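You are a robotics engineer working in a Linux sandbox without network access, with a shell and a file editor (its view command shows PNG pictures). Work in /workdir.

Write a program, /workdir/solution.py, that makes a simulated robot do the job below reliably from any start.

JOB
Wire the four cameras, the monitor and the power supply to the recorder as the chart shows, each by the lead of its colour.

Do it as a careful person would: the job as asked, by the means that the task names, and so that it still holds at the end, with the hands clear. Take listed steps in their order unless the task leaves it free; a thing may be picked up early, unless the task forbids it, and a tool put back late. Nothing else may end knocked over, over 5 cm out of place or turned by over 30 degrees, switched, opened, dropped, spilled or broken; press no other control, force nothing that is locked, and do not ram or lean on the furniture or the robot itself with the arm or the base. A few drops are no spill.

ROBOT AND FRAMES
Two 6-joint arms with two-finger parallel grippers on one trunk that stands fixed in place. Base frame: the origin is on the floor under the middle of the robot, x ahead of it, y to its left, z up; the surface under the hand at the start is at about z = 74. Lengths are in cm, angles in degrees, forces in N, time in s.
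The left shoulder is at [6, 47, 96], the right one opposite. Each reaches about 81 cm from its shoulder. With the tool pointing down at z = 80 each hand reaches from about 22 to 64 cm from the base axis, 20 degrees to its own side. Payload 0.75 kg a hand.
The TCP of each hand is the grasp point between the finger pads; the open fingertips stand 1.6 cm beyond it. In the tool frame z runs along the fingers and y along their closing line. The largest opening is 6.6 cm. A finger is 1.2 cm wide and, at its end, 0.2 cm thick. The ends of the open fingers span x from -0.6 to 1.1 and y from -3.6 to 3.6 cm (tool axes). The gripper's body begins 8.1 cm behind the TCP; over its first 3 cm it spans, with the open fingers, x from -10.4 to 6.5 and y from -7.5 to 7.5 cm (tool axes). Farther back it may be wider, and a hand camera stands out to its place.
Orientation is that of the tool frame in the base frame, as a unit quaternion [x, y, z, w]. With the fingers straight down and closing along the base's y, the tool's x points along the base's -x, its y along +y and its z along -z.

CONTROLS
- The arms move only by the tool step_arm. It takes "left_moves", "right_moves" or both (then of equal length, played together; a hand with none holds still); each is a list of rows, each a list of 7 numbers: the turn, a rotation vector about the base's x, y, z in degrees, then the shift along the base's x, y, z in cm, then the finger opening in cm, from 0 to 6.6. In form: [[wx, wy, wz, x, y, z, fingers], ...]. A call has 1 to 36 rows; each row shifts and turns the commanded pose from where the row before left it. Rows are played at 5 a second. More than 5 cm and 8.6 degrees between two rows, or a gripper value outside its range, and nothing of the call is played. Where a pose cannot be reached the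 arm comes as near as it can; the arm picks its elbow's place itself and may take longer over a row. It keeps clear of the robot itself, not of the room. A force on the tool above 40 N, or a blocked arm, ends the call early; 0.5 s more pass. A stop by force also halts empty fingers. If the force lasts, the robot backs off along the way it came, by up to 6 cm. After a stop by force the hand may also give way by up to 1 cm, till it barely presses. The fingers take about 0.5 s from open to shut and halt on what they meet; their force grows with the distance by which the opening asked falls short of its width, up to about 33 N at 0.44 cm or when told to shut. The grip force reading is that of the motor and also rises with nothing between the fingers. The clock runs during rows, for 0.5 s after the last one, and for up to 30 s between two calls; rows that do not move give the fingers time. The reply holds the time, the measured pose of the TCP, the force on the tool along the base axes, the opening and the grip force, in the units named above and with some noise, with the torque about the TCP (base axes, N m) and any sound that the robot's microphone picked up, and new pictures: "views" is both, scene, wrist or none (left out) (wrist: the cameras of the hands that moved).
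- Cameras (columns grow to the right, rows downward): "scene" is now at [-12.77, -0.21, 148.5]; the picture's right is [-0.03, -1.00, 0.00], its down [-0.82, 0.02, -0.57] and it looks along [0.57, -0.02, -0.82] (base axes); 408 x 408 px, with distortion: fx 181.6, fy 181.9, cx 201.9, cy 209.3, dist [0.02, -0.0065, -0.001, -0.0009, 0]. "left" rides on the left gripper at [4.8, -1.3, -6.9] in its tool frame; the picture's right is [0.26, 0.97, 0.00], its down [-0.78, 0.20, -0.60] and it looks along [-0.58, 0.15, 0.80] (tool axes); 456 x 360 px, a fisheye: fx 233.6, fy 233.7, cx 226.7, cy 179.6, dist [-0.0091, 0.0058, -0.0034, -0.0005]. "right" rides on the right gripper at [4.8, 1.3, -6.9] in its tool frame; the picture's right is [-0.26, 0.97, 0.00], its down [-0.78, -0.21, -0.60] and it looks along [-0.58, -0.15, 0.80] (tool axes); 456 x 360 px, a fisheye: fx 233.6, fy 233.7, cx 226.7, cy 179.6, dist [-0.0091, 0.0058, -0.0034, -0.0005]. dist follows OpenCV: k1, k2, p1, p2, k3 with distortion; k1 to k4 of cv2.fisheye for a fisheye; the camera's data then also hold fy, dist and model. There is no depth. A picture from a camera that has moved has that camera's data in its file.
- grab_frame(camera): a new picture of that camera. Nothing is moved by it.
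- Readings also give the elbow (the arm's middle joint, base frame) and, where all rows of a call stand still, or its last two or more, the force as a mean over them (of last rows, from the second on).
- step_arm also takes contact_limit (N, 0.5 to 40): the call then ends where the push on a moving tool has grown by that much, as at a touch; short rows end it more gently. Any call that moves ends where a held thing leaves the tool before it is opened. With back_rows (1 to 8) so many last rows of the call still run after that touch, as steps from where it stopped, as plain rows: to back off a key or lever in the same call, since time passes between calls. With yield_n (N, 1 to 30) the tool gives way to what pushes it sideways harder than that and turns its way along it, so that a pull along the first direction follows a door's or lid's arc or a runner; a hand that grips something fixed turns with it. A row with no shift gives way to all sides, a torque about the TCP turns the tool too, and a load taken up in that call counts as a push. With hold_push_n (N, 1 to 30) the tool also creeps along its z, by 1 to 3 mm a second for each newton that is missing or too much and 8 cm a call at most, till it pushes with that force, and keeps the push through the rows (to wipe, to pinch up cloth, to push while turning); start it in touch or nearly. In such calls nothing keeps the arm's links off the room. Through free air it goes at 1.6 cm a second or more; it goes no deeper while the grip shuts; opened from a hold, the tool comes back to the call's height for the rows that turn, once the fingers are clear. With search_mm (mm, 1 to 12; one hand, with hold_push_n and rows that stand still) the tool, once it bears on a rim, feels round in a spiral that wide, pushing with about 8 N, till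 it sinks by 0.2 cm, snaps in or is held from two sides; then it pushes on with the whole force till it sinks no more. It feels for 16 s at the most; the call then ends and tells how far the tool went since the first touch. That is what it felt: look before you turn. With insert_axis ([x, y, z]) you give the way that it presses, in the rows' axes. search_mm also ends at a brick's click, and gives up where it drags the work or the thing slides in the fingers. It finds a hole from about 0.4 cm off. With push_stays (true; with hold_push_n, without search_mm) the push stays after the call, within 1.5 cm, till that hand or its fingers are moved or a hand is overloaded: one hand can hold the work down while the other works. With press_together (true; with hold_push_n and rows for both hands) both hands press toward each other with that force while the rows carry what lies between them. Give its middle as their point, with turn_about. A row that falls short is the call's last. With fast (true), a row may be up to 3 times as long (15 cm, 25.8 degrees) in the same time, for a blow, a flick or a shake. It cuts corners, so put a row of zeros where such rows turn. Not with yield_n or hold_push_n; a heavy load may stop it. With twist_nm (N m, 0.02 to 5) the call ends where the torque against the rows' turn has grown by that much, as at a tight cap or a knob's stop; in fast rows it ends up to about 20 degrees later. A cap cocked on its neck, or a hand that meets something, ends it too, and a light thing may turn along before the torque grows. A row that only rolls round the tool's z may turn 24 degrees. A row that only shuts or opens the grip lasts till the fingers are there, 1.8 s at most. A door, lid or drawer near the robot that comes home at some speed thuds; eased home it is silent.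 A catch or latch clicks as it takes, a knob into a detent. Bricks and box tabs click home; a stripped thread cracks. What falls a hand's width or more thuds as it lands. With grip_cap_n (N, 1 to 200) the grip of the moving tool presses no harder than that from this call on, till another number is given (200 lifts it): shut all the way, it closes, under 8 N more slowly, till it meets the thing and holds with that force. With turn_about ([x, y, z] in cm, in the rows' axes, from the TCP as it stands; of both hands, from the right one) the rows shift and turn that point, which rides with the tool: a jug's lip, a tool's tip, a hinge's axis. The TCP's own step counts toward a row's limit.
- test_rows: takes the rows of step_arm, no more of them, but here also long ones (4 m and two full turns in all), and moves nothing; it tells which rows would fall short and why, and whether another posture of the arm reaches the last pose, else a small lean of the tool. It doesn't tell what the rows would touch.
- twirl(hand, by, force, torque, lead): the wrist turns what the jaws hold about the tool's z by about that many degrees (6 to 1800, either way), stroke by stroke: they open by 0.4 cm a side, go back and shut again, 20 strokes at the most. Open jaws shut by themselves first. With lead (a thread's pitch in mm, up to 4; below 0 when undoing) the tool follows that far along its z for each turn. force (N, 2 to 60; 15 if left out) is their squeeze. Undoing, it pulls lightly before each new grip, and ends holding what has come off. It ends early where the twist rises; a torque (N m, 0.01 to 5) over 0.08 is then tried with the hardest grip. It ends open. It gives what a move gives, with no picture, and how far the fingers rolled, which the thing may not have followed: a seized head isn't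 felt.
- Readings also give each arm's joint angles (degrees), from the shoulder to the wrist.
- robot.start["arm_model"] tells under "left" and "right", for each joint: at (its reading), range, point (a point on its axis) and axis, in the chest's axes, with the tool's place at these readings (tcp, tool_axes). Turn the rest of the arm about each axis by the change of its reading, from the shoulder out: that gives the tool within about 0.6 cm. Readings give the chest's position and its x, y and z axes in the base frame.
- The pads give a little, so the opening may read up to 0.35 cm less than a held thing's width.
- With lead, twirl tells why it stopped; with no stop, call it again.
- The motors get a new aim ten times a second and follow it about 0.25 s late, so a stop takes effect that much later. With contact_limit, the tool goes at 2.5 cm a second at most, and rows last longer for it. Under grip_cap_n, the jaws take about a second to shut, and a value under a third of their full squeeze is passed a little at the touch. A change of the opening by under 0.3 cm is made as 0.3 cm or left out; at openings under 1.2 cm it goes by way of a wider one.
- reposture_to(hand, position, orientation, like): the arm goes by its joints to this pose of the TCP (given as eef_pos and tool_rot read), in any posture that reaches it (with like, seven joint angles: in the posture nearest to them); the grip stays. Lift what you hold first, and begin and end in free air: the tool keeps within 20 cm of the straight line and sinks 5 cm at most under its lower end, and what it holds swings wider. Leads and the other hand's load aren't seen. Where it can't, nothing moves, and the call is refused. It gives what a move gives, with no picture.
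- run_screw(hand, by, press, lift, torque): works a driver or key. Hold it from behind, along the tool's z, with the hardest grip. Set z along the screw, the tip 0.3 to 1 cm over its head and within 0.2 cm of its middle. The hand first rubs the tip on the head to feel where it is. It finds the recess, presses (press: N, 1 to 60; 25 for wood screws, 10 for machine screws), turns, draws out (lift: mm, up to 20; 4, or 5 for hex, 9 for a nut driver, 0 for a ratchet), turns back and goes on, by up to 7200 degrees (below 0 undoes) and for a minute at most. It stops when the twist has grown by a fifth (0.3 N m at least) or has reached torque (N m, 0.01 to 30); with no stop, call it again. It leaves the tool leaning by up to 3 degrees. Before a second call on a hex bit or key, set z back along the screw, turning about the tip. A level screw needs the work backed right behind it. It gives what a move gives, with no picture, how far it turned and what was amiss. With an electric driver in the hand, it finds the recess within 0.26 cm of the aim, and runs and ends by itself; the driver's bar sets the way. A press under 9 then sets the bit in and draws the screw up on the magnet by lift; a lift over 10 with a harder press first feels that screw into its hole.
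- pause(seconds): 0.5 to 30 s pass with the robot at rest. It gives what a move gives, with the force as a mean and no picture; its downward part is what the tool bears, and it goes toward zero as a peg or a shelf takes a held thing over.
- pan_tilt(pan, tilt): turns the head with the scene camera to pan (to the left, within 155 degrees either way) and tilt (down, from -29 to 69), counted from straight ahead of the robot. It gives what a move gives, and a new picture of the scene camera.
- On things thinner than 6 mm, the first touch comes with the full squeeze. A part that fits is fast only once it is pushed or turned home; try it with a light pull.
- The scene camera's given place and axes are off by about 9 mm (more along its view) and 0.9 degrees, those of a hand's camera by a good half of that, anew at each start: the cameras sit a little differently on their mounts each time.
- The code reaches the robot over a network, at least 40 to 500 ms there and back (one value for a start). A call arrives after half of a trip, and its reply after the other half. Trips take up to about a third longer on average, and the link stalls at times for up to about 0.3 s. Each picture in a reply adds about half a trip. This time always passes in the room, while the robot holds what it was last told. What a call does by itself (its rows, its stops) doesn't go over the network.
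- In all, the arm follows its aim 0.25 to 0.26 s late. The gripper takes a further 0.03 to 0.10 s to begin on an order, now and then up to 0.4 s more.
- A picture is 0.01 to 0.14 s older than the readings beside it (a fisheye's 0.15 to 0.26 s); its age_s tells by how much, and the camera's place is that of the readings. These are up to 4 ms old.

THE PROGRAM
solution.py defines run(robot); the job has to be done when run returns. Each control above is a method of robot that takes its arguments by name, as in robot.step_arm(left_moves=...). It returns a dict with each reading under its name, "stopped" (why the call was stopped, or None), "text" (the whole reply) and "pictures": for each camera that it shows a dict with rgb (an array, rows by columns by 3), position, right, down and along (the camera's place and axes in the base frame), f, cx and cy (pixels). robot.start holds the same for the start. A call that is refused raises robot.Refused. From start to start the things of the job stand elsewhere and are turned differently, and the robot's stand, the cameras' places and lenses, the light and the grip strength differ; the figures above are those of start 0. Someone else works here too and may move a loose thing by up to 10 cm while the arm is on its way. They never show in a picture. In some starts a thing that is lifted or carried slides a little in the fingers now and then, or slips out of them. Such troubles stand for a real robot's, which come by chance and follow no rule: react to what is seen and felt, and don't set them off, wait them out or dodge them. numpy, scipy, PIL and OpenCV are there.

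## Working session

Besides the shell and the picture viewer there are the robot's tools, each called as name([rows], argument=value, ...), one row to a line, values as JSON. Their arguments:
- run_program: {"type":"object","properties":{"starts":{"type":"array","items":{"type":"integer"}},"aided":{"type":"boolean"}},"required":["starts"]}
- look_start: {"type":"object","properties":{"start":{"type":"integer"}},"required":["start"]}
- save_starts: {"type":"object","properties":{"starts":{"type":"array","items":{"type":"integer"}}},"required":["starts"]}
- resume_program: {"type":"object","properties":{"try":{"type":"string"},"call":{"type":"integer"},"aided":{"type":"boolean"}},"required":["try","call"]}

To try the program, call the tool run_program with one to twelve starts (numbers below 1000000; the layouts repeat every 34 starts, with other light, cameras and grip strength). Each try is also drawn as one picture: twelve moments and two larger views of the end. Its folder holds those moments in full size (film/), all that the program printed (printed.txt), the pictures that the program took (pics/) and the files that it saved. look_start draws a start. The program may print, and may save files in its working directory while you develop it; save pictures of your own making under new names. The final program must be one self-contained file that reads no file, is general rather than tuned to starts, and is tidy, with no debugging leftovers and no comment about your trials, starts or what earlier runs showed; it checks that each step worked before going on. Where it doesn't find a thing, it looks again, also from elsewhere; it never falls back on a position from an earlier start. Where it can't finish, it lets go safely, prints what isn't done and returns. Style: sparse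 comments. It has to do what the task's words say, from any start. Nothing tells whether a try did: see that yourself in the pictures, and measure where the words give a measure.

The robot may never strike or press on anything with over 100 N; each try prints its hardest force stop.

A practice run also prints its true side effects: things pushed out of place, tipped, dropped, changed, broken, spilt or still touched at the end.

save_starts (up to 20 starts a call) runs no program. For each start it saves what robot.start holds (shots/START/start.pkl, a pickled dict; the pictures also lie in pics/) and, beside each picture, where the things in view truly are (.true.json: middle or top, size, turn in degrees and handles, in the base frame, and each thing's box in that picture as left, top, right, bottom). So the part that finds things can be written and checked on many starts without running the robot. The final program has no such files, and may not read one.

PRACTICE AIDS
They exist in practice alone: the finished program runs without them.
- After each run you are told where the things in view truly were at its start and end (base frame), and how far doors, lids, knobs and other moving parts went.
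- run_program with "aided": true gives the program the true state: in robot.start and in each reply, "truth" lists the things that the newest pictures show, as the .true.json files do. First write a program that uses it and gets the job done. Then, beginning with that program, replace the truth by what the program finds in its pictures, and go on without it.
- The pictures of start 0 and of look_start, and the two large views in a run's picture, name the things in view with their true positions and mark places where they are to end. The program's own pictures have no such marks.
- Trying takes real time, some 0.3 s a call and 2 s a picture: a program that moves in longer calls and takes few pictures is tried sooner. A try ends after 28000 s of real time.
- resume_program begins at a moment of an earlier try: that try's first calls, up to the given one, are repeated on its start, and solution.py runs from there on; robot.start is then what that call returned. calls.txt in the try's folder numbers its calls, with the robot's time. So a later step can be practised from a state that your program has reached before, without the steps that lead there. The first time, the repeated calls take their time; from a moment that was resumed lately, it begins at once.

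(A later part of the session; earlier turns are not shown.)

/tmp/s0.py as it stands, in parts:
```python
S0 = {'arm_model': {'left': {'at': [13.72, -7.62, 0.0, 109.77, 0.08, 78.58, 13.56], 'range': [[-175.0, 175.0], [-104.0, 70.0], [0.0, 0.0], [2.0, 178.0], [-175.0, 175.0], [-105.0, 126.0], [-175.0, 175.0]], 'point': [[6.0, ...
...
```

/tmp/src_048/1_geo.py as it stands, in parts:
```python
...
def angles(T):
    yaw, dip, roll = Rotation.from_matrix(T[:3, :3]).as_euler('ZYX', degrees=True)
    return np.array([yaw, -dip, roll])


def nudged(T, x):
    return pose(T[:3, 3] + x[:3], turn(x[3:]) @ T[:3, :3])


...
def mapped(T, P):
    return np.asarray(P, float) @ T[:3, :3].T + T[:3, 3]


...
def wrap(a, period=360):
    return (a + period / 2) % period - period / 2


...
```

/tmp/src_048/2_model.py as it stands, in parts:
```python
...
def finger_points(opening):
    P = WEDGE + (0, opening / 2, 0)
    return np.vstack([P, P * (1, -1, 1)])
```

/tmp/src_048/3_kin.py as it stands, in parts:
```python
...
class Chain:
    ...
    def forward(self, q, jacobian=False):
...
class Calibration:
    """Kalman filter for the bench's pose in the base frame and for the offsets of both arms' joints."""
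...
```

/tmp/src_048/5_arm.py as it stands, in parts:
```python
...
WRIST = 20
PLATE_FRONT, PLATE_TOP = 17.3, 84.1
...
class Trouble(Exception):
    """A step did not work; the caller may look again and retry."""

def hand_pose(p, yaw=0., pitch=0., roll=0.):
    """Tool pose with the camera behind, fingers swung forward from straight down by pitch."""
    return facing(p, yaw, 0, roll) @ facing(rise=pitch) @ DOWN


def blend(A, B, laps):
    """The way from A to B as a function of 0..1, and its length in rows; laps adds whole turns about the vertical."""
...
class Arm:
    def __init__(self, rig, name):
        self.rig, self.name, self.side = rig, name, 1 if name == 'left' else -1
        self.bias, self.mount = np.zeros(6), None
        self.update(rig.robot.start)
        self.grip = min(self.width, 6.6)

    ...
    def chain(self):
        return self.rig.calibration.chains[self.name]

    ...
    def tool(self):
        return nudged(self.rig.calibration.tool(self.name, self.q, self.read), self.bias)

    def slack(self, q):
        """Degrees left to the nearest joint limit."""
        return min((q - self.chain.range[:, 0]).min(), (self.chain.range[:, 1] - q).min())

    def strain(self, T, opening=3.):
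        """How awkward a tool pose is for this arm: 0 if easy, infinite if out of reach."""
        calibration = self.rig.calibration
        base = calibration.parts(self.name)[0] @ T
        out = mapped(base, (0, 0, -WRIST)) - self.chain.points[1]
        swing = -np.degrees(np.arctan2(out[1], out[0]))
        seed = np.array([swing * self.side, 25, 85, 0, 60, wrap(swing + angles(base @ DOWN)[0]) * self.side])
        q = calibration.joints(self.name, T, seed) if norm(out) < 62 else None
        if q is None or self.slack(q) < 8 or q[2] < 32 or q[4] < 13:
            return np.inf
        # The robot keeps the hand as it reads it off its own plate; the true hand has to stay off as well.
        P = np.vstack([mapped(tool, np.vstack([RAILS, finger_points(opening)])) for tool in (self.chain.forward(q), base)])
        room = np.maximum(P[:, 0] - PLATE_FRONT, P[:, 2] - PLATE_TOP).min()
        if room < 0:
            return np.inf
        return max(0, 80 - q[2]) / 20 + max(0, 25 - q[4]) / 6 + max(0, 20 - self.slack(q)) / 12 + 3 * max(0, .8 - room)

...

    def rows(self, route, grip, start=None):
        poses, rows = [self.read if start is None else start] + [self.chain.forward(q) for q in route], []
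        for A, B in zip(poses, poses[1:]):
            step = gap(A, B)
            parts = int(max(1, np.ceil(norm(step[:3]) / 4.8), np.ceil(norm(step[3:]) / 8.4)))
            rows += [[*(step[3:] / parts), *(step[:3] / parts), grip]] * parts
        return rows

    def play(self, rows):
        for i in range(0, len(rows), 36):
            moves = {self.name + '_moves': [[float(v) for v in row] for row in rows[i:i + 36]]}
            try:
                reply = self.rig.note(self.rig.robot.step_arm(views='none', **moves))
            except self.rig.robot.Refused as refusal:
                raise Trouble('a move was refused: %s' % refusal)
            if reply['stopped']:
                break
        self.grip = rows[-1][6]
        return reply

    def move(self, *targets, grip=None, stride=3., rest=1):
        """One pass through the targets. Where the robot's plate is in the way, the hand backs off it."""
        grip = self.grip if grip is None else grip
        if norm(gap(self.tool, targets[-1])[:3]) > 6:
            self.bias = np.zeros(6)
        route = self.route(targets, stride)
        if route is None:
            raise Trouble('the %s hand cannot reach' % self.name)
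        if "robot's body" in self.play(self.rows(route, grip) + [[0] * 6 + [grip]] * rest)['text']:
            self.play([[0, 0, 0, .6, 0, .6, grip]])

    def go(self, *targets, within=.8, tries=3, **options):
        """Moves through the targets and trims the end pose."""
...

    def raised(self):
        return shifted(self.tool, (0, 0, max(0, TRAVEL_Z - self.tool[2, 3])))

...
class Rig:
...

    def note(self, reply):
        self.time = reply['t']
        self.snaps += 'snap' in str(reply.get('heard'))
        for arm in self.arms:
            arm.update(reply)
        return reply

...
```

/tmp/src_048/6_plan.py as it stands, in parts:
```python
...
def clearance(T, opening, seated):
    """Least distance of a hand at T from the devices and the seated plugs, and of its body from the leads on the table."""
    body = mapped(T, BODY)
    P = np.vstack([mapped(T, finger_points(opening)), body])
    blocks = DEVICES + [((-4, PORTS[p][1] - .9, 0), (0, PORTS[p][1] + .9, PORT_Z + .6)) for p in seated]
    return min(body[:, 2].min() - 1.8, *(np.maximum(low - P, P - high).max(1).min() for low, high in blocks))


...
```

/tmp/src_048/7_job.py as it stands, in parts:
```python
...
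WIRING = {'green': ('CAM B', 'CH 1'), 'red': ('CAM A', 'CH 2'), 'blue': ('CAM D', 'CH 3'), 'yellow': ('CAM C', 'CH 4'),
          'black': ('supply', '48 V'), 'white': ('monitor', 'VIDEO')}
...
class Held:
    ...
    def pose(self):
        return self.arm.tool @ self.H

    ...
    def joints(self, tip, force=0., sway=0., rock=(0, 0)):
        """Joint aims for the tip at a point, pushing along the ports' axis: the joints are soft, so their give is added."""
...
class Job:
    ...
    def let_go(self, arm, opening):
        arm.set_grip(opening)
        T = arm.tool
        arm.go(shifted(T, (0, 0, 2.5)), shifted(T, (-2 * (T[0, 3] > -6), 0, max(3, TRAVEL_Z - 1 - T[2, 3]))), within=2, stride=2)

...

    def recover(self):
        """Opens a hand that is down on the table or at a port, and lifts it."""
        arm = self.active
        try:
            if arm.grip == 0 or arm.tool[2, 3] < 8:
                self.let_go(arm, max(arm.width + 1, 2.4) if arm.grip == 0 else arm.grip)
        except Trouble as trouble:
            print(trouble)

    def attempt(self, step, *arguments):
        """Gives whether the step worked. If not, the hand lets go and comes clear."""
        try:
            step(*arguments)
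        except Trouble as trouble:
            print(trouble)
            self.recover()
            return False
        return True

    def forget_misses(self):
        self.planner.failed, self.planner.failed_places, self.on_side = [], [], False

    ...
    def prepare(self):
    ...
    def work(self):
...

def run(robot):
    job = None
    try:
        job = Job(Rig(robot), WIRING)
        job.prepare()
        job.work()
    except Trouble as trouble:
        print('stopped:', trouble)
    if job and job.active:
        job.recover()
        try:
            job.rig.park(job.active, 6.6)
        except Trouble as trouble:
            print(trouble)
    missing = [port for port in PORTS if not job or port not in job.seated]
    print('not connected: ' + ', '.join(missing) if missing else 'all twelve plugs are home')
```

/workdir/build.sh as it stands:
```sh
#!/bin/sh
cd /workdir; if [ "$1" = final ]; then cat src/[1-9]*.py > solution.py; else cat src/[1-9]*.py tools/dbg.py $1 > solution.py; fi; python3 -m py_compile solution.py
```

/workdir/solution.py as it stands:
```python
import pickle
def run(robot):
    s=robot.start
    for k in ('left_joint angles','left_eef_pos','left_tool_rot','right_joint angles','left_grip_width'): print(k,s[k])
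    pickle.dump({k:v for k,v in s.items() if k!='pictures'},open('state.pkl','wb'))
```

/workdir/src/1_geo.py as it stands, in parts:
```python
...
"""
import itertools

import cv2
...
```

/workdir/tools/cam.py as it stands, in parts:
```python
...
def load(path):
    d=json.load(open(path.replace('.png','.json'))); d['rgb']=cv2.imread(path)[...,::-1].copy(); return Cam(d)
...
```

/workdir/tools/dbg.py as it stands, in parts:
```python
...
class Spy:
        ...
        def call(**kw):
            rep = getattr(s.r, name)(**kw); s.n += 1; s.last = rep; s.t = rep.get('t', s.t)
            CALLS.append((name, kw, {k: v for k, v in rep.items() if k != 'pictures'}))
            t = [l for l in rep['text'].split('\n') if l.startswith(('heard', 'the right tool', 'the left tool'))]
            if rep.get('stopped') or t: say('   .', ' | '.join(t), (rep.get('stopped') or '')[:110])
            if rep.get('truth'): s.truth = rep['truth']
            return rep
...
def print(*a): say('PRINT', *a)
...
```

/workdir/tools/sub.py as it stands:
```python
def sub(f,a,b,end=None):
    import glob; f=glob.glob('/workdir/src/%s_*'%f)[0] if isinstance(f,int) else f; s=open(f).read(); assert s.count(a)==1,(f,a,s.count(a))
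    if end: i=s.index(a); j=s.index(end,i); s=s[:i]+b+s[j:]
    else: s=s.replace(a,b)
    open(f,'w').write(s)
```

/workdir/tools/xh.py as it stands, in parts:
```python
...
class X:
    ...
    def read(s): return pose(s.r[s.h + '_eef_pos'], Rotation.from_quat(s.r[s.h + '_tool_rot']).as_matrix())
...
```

```bash
cd /workdir; python3 - <<'P'
s=open('src/5_arm.py').read()
a=s.index('    def strain(self, T, opening=3.):'); b=s.index('    def rows(self, route')
s=s[:a]+'''    def posture(self, T):
        """Joint readings for a tool pose in the arm's usual posture, or None."""
        base = self.rig.calibration.parts(self.name)[0] @ T
        out = mapped(base, (0, 0, -WRIST)) - self.chain.points[1]
        swing = -np.degrees(np.arctan2(out[1], out[0]))
        seed = np.array([swing * self.side, 25, 85, 0, 60, wrap(swing + angles(base @ DOWN)[0]) * self.side])
        q = self.rig.calibration.joints(self.name, T, seed) if norm(out) < 62 else None
        return None if q is None or self.slack(q) < 8 or q[4] < 4 else q

    def strain(self, T, opening=3.):
        """How awkward a tool pose is for this arm: 0 if easy, infinite if out of reach."""
        q = self.posture(T)
        if q is None or q[2] < 32 or q[4] < 13:
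            return np.inf
        # The robot keeps the hand as it reads it off its own plate; the true hand has to stay off as well.
        tools = self.chain.forward(q), self.rig.calibration.parts(self.name)[0] @ T
        P = np.vstack([mapped(tool, np.vstack([RAILS, finger_points(opening)])) for tool in tools])
        room = np.maximum(P[:, 0] - PLATE_FRONT, P[:, 2] - PLATE_TOP).min()
        if room < 0:
            return np.inf
        return max(0, 80 - q[2]) / 20 + max(0, 25 - q[4]) / 6 + max(0, 20 - self.slack(q)) / 12 + 3 * max(0, .8 - room)

    def straight(self, A, B, q, stride):
        """Joint readings, a row apart, along the straight line from A to B; None if the arm can't follow or its wrist would flip."""
        for laps in (0, -1, 1):
            way, length, swing = blend(A, B, laps)
            count, leg = int(max(1, np.ceil(length / stride), np.ceil(swing / 7.5))), [q]
            for s in np.arange(1, count + 1) / count:
                step = self.rig.calibration.joints(self.name, nudged(way(s), -self.bias), leg[-1])
                if step is None or step[4] < 2 or self.slack(step) < min(3, self.slack(q) - .5):
                    break
                parts = int(np.ceil(abs(step - leg[-1]).max() / 12 + 1e-6))
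                leg += list(np.linspace(leg[-1], step, parts + 1)[1:])
            else:
                return leg[1:]

    def curved(self, A, B, q, stride):
        """The way by the joints into the usual posture; None unless it keeps the hand up and off the devices."""
        goal = self.posture(nudged(B, -self.bias))
        if goal is not None and q[4] > -3:
            count = int(max(abs(goal - q).max() / 7, norm(gap(A, B)[:3]) / stride)) + 1
            leg = list(np.linspace(q, goal, count + 1)[1:])
            way = [self.rig.calibration.tool(self.name, step, self.chain.forward(step)) for step in leg]
            if all(T[2, 3] > min(A[2, 3], B[2, 3], 8) - 1 and clearance(T, self.width, ()) > 0 for T in way):
                return leg

    def route(self, targets, stride):
        A, route = self.tool, [self.q]
        for B in targets:
            leg = self.straight(A, B, route[-1], stride) or self.curved(A, B, route[-1], stride)
            if leg is None:
                return None
            A, route = B, route + leg
        return route[1:]

'''+s[b:]
open('src/5_arm.py','w').write(s)
exec(open('tools/sub.py').read())
sub(5,"        self.bias, self.mount = np.zeros(6), None\n","        self.bias, self.mount, self.cornered = np.zeros(6), None, False\n")
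sub(5,'''            try:
                reply = self.rig.note(self.rig.robot.step_arm(views='none', **moves))
            except self.rig.robot.Refused as refusal:
                raise Trouble('a move was refused: %s' % refusal)
''','''            reply = self.rig.call(self.rig.robot.step_arm, views='none', **moves)
''')
sub(5,'''        if route is None:
            raise Trouble('the %s hand cannot reach' % self.name)
''','''        if route is None:
            self.cornered = True
            raise Trouble('the %s hand cannot reach' % self.name)
''')
sub(5,'''    def raised(self):''','''    def unwind(self):
        """Lifts the open hand and takes the arm back to its usual posture, high over the table."""
        self.cornered, self.bias, like = False, np.zeros(6), np.zeros(7)
        self.play([[0, 0, 0, 0, 0, 2, self.grip]] * int(np.clip((21 - self.tool[2, 3]) / 2, 1, 9)))
        q = self.posture(hand_pose((-15, 15 * self.side, 21)))
        if q is not None:
            like[self.chain.used], T = q, self.chain.forward(q)
            self.rig.call(self.rig.robot.reposture_to, hand=self.name, position=T[:3, 3].tolist(),
                          orientation=Rotation.from_matrix(T[:3, :3]).as_quat().tolist(), like=like.tolist())

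    def raised(self):''')
sub(5,'''    def note(self, reply):
''','''    def call(self, control, **arguments):
        try:
            reply = control(**arguments)
        except self.robot.Refused as refusal:
            raise Trouble('a move was refused: %s' % refusal)
''')
s=open('src/7_job.py').read()
a=s.index('    def recover(self):'); b=s.index('    def forget_misses(self):')
s=s[:a]+'''    def recover(self):
        """Opens a hand that is down on the table or at a port and lifts it; frees an arm that found no way."""
        arm = self.active
        with reported():
            if arm.grip == 0 or arm.tool[2, 3] < 8:
                self.let_go(arm, max(arm.width + 1, 2.4) if arm.grip == 0 else arm.grip)
        with reported():
            if arm.cornered:
                arm.unwind()

    def attempt(self, step, *arguments):
        """Gives whether the step worked. If not, the hand lets go and comes clear."""
        with reported():
            step(*arguments)
            return True
        self.recover()
        return False

'''+s[b:]
a=s.index('def run(robot):')
s=s[:a]+'''def run(robot):
    job = None
    with reported():
        job = Job(Rig(robot), WIRING)
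        job.prepare()
        job.work()
    if job and job.active:
        job.recover()
        for _ in range(2):
            if job.attempt(job.rig.park, job.active, 6.6):
                break
    missing = [port for port in PORTS if not job or port not in job.seated]
    print('not connected: ' + ', '.join(missing) if missing else 'all twelve plugs are home')
'''
open('src/7_job.py','w').write(s)
sub(5,'''def hand_pose(p,''','''@contextlib.contextmanager
def reported():
    try:
        yield
    except Trouble as trouble:
        print(trouble)


def hand_pose(p,''')
sub(1,"import itertools\n","import contextlib\nimport itertools\n")
P
grep -n "\.note(\|\.route(" src/*.py tools/dbg.py; cat > /tmp/x.py <<'P'

def run(robot):
    rig = Rig.__new__(Rig); rig.robot, rig.time, rig.snaps = robot, 0, 0
    rig.calibration = Calibration(S0, pose((50, -6.5, 74)))
    rig.arms = [Arm(rig, n) for n in HANDS]
    job = Job(rig, WIRING); arm = job.active = rig.arms[0]
    print(arm.q)
    for k in range(2):
        print(job.attempt(lambda: arm.go(arm.raised(), hand_pose((-15, 20, 17), 0, -10), within=2)), arm.q.round(), arm.tool[:3, 3].round(1), rig.time)
    for lean in (52, -52):
      for yaw in (-100, 100):
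        T = hand_pose((-11, 27, 8), yaw, 5, lean)
        print(lean, yaw, arm.strain(T), job.attempt(lambda: arm.go(T, within=2)), arm.q.round(), arm.tool[:3, 3].round(1))
        B = hand_pose((-15, 20, 17), 0, -10)
        print('  straight', arm.straight(arm.tool, B, arm.q, 3) is not None, job.attempt(lambda: arm.go(arm.raised(), B, within=2)), arm.q.round(), rig.time)
P
python3 -c "
import pickle
s=pickle.load(open('/workdir/shots/4/start.pkl','rb')); print('\nS0 =',repr({k:s[k] for k in ('arm_model','chest position','chest axes')}))" > /tmp/s0.py; cat src/[1-9]*.py /tmp/s0.py /tmp/x.py > solution.py; python3 -m py_compile solution.py
```

```text
src/5_arm.py:141:        route = self.route(targets, stride)
```

resume_program(try="048_start106", call=302, aided=true)

```text
start 106: the program ran to its end; ended at 708 s after 13 calls; force stops 0; side effects: none; picture: runs/050_start106/film.png
truly, at the start (base frame, cm): green network lead middle [25.6, -9.2, 74.3]; green network plug middle [25.8, 13.1, 74.6], turned 0.0 degrees; green network plug middle [25.5, -31.4, 74.6], turned -179.0 degrees; white video lead middle [31.0, 2.6, 74.6]; white video plug middle [30.4, 24.5, 74.6], turned 7.0 degrees; white video plug middle [29.9, -19.3, 74.7], turned 180.0 degrees; red network lead middle [30.6, -4.5, 74.5]; red network plug middle [33.4, 17.5, 74.8], turned 86.0 degrees; red network plug middle [26.6, -26.4, 74.7], turned 78.0 degrees; blue network lead middle [36.0, -15.9, 74.3]; blue network plug middle [35.5, 6.3, 74.6], turned 1.0 degrees; blue network plug middle [36.6, -38.2, 74.6], turned -179.0 degrees; black power lead middle [45.6, -13.6, 74.3]; black power plug middle [45.2, 8.4, 74.6], turned 1.0 degrees; black power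 plug middle [46.1, -35.7, 74.6], turned -179.0 degrees; yellow network lead middle [40.1, 0.2, 74.3]
truly, at the end (base frame, cm): green network lead middle [25.5, -9.0, 74.3]; green network plug middle [25.8, 13.2, 74.6], turned 1.0 degrees; green network plug middle [25.5, -31.3, 74.6], turned -177.0 degrees; white video lead middle [36.5, 7.7, 75.3]; white video plug middle [37.6, 28.8, 75.0], turned 146.0 degrees; white video plug middle [44.0, -11.7, 75.0], turned 32.0 degrees; red network lead middle [38.4, 6.4, 76.0]; red network plug middle [48.7, 17.5, 77.8], turned -89.0 degrees; red network plug middle [48.7, -4.8, 77.8], turned -89.0 degrees; blue network lead middle [38.2, -20.3, 75.9]; blue network plug middle [48.7, -8.3, 77.8], turned -89.0 degrees; blue network plug middle [48.7, -30.5, 77.8], turned -90.0 degrees; black power lead middle [38.2, -27.8, 76.0]; black power plug middle [48.5, -39.0, 77.8], turned -90.0 degrees; yellow network lead middle [37.1, -17.0, 75.9]
[  44.4   28.4  100.8  154.1  -38.7 -115.9]
the left hand cannot reach
False [53. 27. 74.  0. 80. 52.] [-15.1  15.3  20.3] 651.3
True [46. 27. 84.  7. 78. 45.] [-15.   20.1  16.2] 653.0
52 -100 0.0 True [  50.   19.  135. -124.   30.   64.] [-11.2  26.9   8.6]
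  straight True True [47. 28. 81.  6. 81. 45.] 665.0
52 100 1.4629327553857232 True [ 28.  55.  60.  24. 110. 124.] [-10.8  27.1   9.1]
  straight True True [46. 28. 83.  8. 79. 44.] 675.5
-52 -100 1.8794369963272182 True [ 29.  59.  55.  24. 116. -67.] [-11.   27.1   8.9]
  straight True True [46. 26. 82.  7. 80. 43.] 686.3
-52 100 inf True [  60.   30.  118.  -76.   53. -138.] [-11.   27.1   7.3]
  straight True True [45. 27. 82.  8. 80. 44.] 707.8
```

```bash
cd /workdir && ./build.sh final && wc -l solution.py && python3 -c "import ast;ast.parse(open('solution.py').read())" && diff /tmp/final_048.py solution.py | head -300
```

```text
1556 solution.py
5a6
> import contextlib
674a676,683
> @contextlib.contextmanager
> def reported():
>     try:
>         yield
>     except Trouble as trouble:
>         print(trouble)
> 
> 
692c701
<         self.bias, self.mount = np.zeros(6), None
---
>         self.bias, self.mount, self.cornered = np.zeros(6), None, False
714,717c723,725
<     def strain(self, T, opening=3.):
<         """How awkward a tool pose is for this arm: 0 if easy, infinite if out of reach."""
<         calibration = self.rig.calibration
<         base = calibration.parts(self.name)[0] @ T
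---
>     def posture(self, T):
>         """Joint readings for a tool pose in the arm's usual posture, or None."""
>         base = self.rig.calibration.parts(self.name)[0] @ T
721,722c729,735
<         q = calibration.joints(self.name, T, seed) if norm(out) < 62 else None
<         if q is None or self.slack(q) < 8 or q[2] < 32 or q[4] < 13:
---
>         q = self.rig.calibration.joints(self.name, T, seed) if norm(out) < 62 else None
>         return None if q is None or self.slack(q) < 8 or q[4] < 4 else q
> 
>     def strain(self, T, opening=3.):
>         """How awkward a tool pose is for this arm: 0 if easy, infinite if out of reach."""
>         q = self.posture(T)
>         if q is None or q[2] < 32 or q[4] < 13:
725c738,739
<         P = np.vstack([mapped(tool, np.vstack([RAILS, finger_points(opening)])) for tool in (self.chain.forward(q), base)])
---
>         tools = self.chain.forward(q), self.rig.calibration.parts(self.name)[0] @ T
>         P = np.vstack([mapped(tool, np.vstack([RAILS, finger_points(opening)])) for tool in tools])
731,745c745,752
<     def route(self, targets, stride=3., start=None):
<         """Joint readings, a row apart, along straight lines through the targets; None if the arm can't follow."""
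<         A, q = start or (self.tool, self.q)
<         route = []
<         for B in targets:
<             for laps in (0, -1, 1):
<                 way, length, swing = blend(A, B, laps)
<                 count, leg = int(max(1, np.ceil(length / stride), np.ceil(swing / 7.5))), [q]
<                 for s in np.arange(1, count + 1) / count:
<                     step = self.rig.calibration.joints(self.name, nudged(way(s), -self.bias), leg[-1])
<                     if step is None or self.slack(step) < min(3, self.slack(q) - .5):
<                         break
<                     parts = int(np.ceil(abs(step - leg[-1]).max() / 12 + 1e-6))
<                     leg += list(np.linspace(leg[-1], step, parts + 1)[1:])
<                 else:
---
>     def straight(self, A, B, q, stride):
>         """Joint readings, a row apart, along the straight line from A to B; None if the arm can't follow or its wrist would flip."""
>         for laps in (0, -1, 1):
>             way, length, swing = blend(A, B, laps)
>             count, leg = int(max(1, np.ceil(length / stride), np.ceil(swing / 7.5))), [q]
>             for s in np.arange(1, count + 1) / count:
>                 step = self.rig.calibration.joints(self.name, nudged(way(s), -self.bias), leg[-1])
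>                 if step is None or step[4] < 2 or self.slack(step) < min(3, self.slack(q) - .5):
746a754,755
>                 parts = int(np.ceil(abs(step - leg[-1]).max() / 12 + 1e-6))
>                 leg += list(np.linspace(leg[-1], step, parts + 1)[1:])
747a757,773
>                 return leg[1:]
> 
>     def curved(self, A, B, q, stride):
>         """The way by the joints into the usual posture; None unless it keeps the hand up and off the devices."""
>         goal = self.posture(nudged(B, -self.bias))
>         if goal is not None and q[4] > -3:
>             count = int(max(abs(goal - q).max() / 7, norm(gap(A, B)[:3]) / stride)) + 1
>             leg = list(np.linspace(q, goal, count + 1)[1:])
>             way = [self.rig.calibration.tool(self.name, step, self.chain.forward(step)) for step in leg]
>             if all(T[2, 3] > min(A[2, 3], B[2, 3], 8) - 1 and clearance(T, self.width, ()) > 0 for T in way):
>                 return leg
> 
>     def route(self, targets, stride):
>         A, route = self.tool, [self.q]
>         for B in targets:
>             leg = self.straight(A, B, route[-1], stride) or self.curved(A, B, route[-1], stride)
>             if leg is None:
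749,751c775,776
<             route += leg[1:]
<             A, q = B, leg[-1]
<         return route
---
>             A, route = B, route + leg
>         return route[1:]
764,767c789
<             try:
<                 reply = self.rig.note(self.rig.robot.step_arm(views='none', **moves))
<             except self.rig.robot.Refused as refusal:
<                 raise Trouble('a move was refused: %s' % refusal)
---
>             reply = self.rig.call(self.rig.robot.step_arm, views='none', **moves)
779a802
>             self.cornered = True
793a817,826
>     def unwind(self):
>         """Lifts the open hand and takes the arm back to its usual posture, high over the table."""
>         self.cornered, self.bias, like = False, np.zeros(6), np.zeros(7)
>         self.play([[0, 0, 0, 0, 0, 2, self.grip]] * int(np.clip((21 - self.tool[2, 3]) / 2, 1, 9)))
>         q = self.posture(hand_pose((-15, 15 * self.side, 21)))
>         if q is not None:
>             like[self.chain.used], T = q, self.chain.forward(q)
>             self.rig.call(self.rig.robot.reposture_to, hand=self.name, position=T[:3, 3].tolist(),
>                           orientation=Rotation.from_matrix(T[:3, :3]).as_quat().tolist(), like=like.tolist())
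> 
826c859,863
<     def note(self, reply):
---
>     def call(self, control, **arguments):
>         try:
>             reply = control(**arguments)
>         except self.robot.Refused as refusal:
>             raise Trouble('a move was refused: %s' % refusal)
1434c1471
<         """Opens a hand that is down on the table or at a port, and lifts it."""
---
>         """Opens a hand that is down on the table or at a port and lifts it; frees an arm that found no way."""
1436c1473
<         try:
---
>         with reported():
1439,1440c1476,1478
<         except Trouble as trouble:
<             print(trouble)
---
>         with reported():
>             if arm.cornered:
>                 arm.unwind()
1444c1482
<         try:
---
>         with reported():
1446,1450c1484,1486
<         except Trouble as trouble:
<             print(trouble)
<             self.recover()
<             return False
<         return True
---
>             return True
>         self.recover()
>         return False
1510c1546
<     try:
---
>     with reported():
1514,1515d1549
<     except Trouble as trouble:
<         print('stopped:', trouble)
1518,1521c1552,1554
<         try:
<             job.rig.park(job.active, 6.6)
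<         except Trouble as trouble:
<             print(trouble)
---
>         for _ in range(2):
>             if job.attempt(job.rig.park, job.active, 6.6):
>                 break
```

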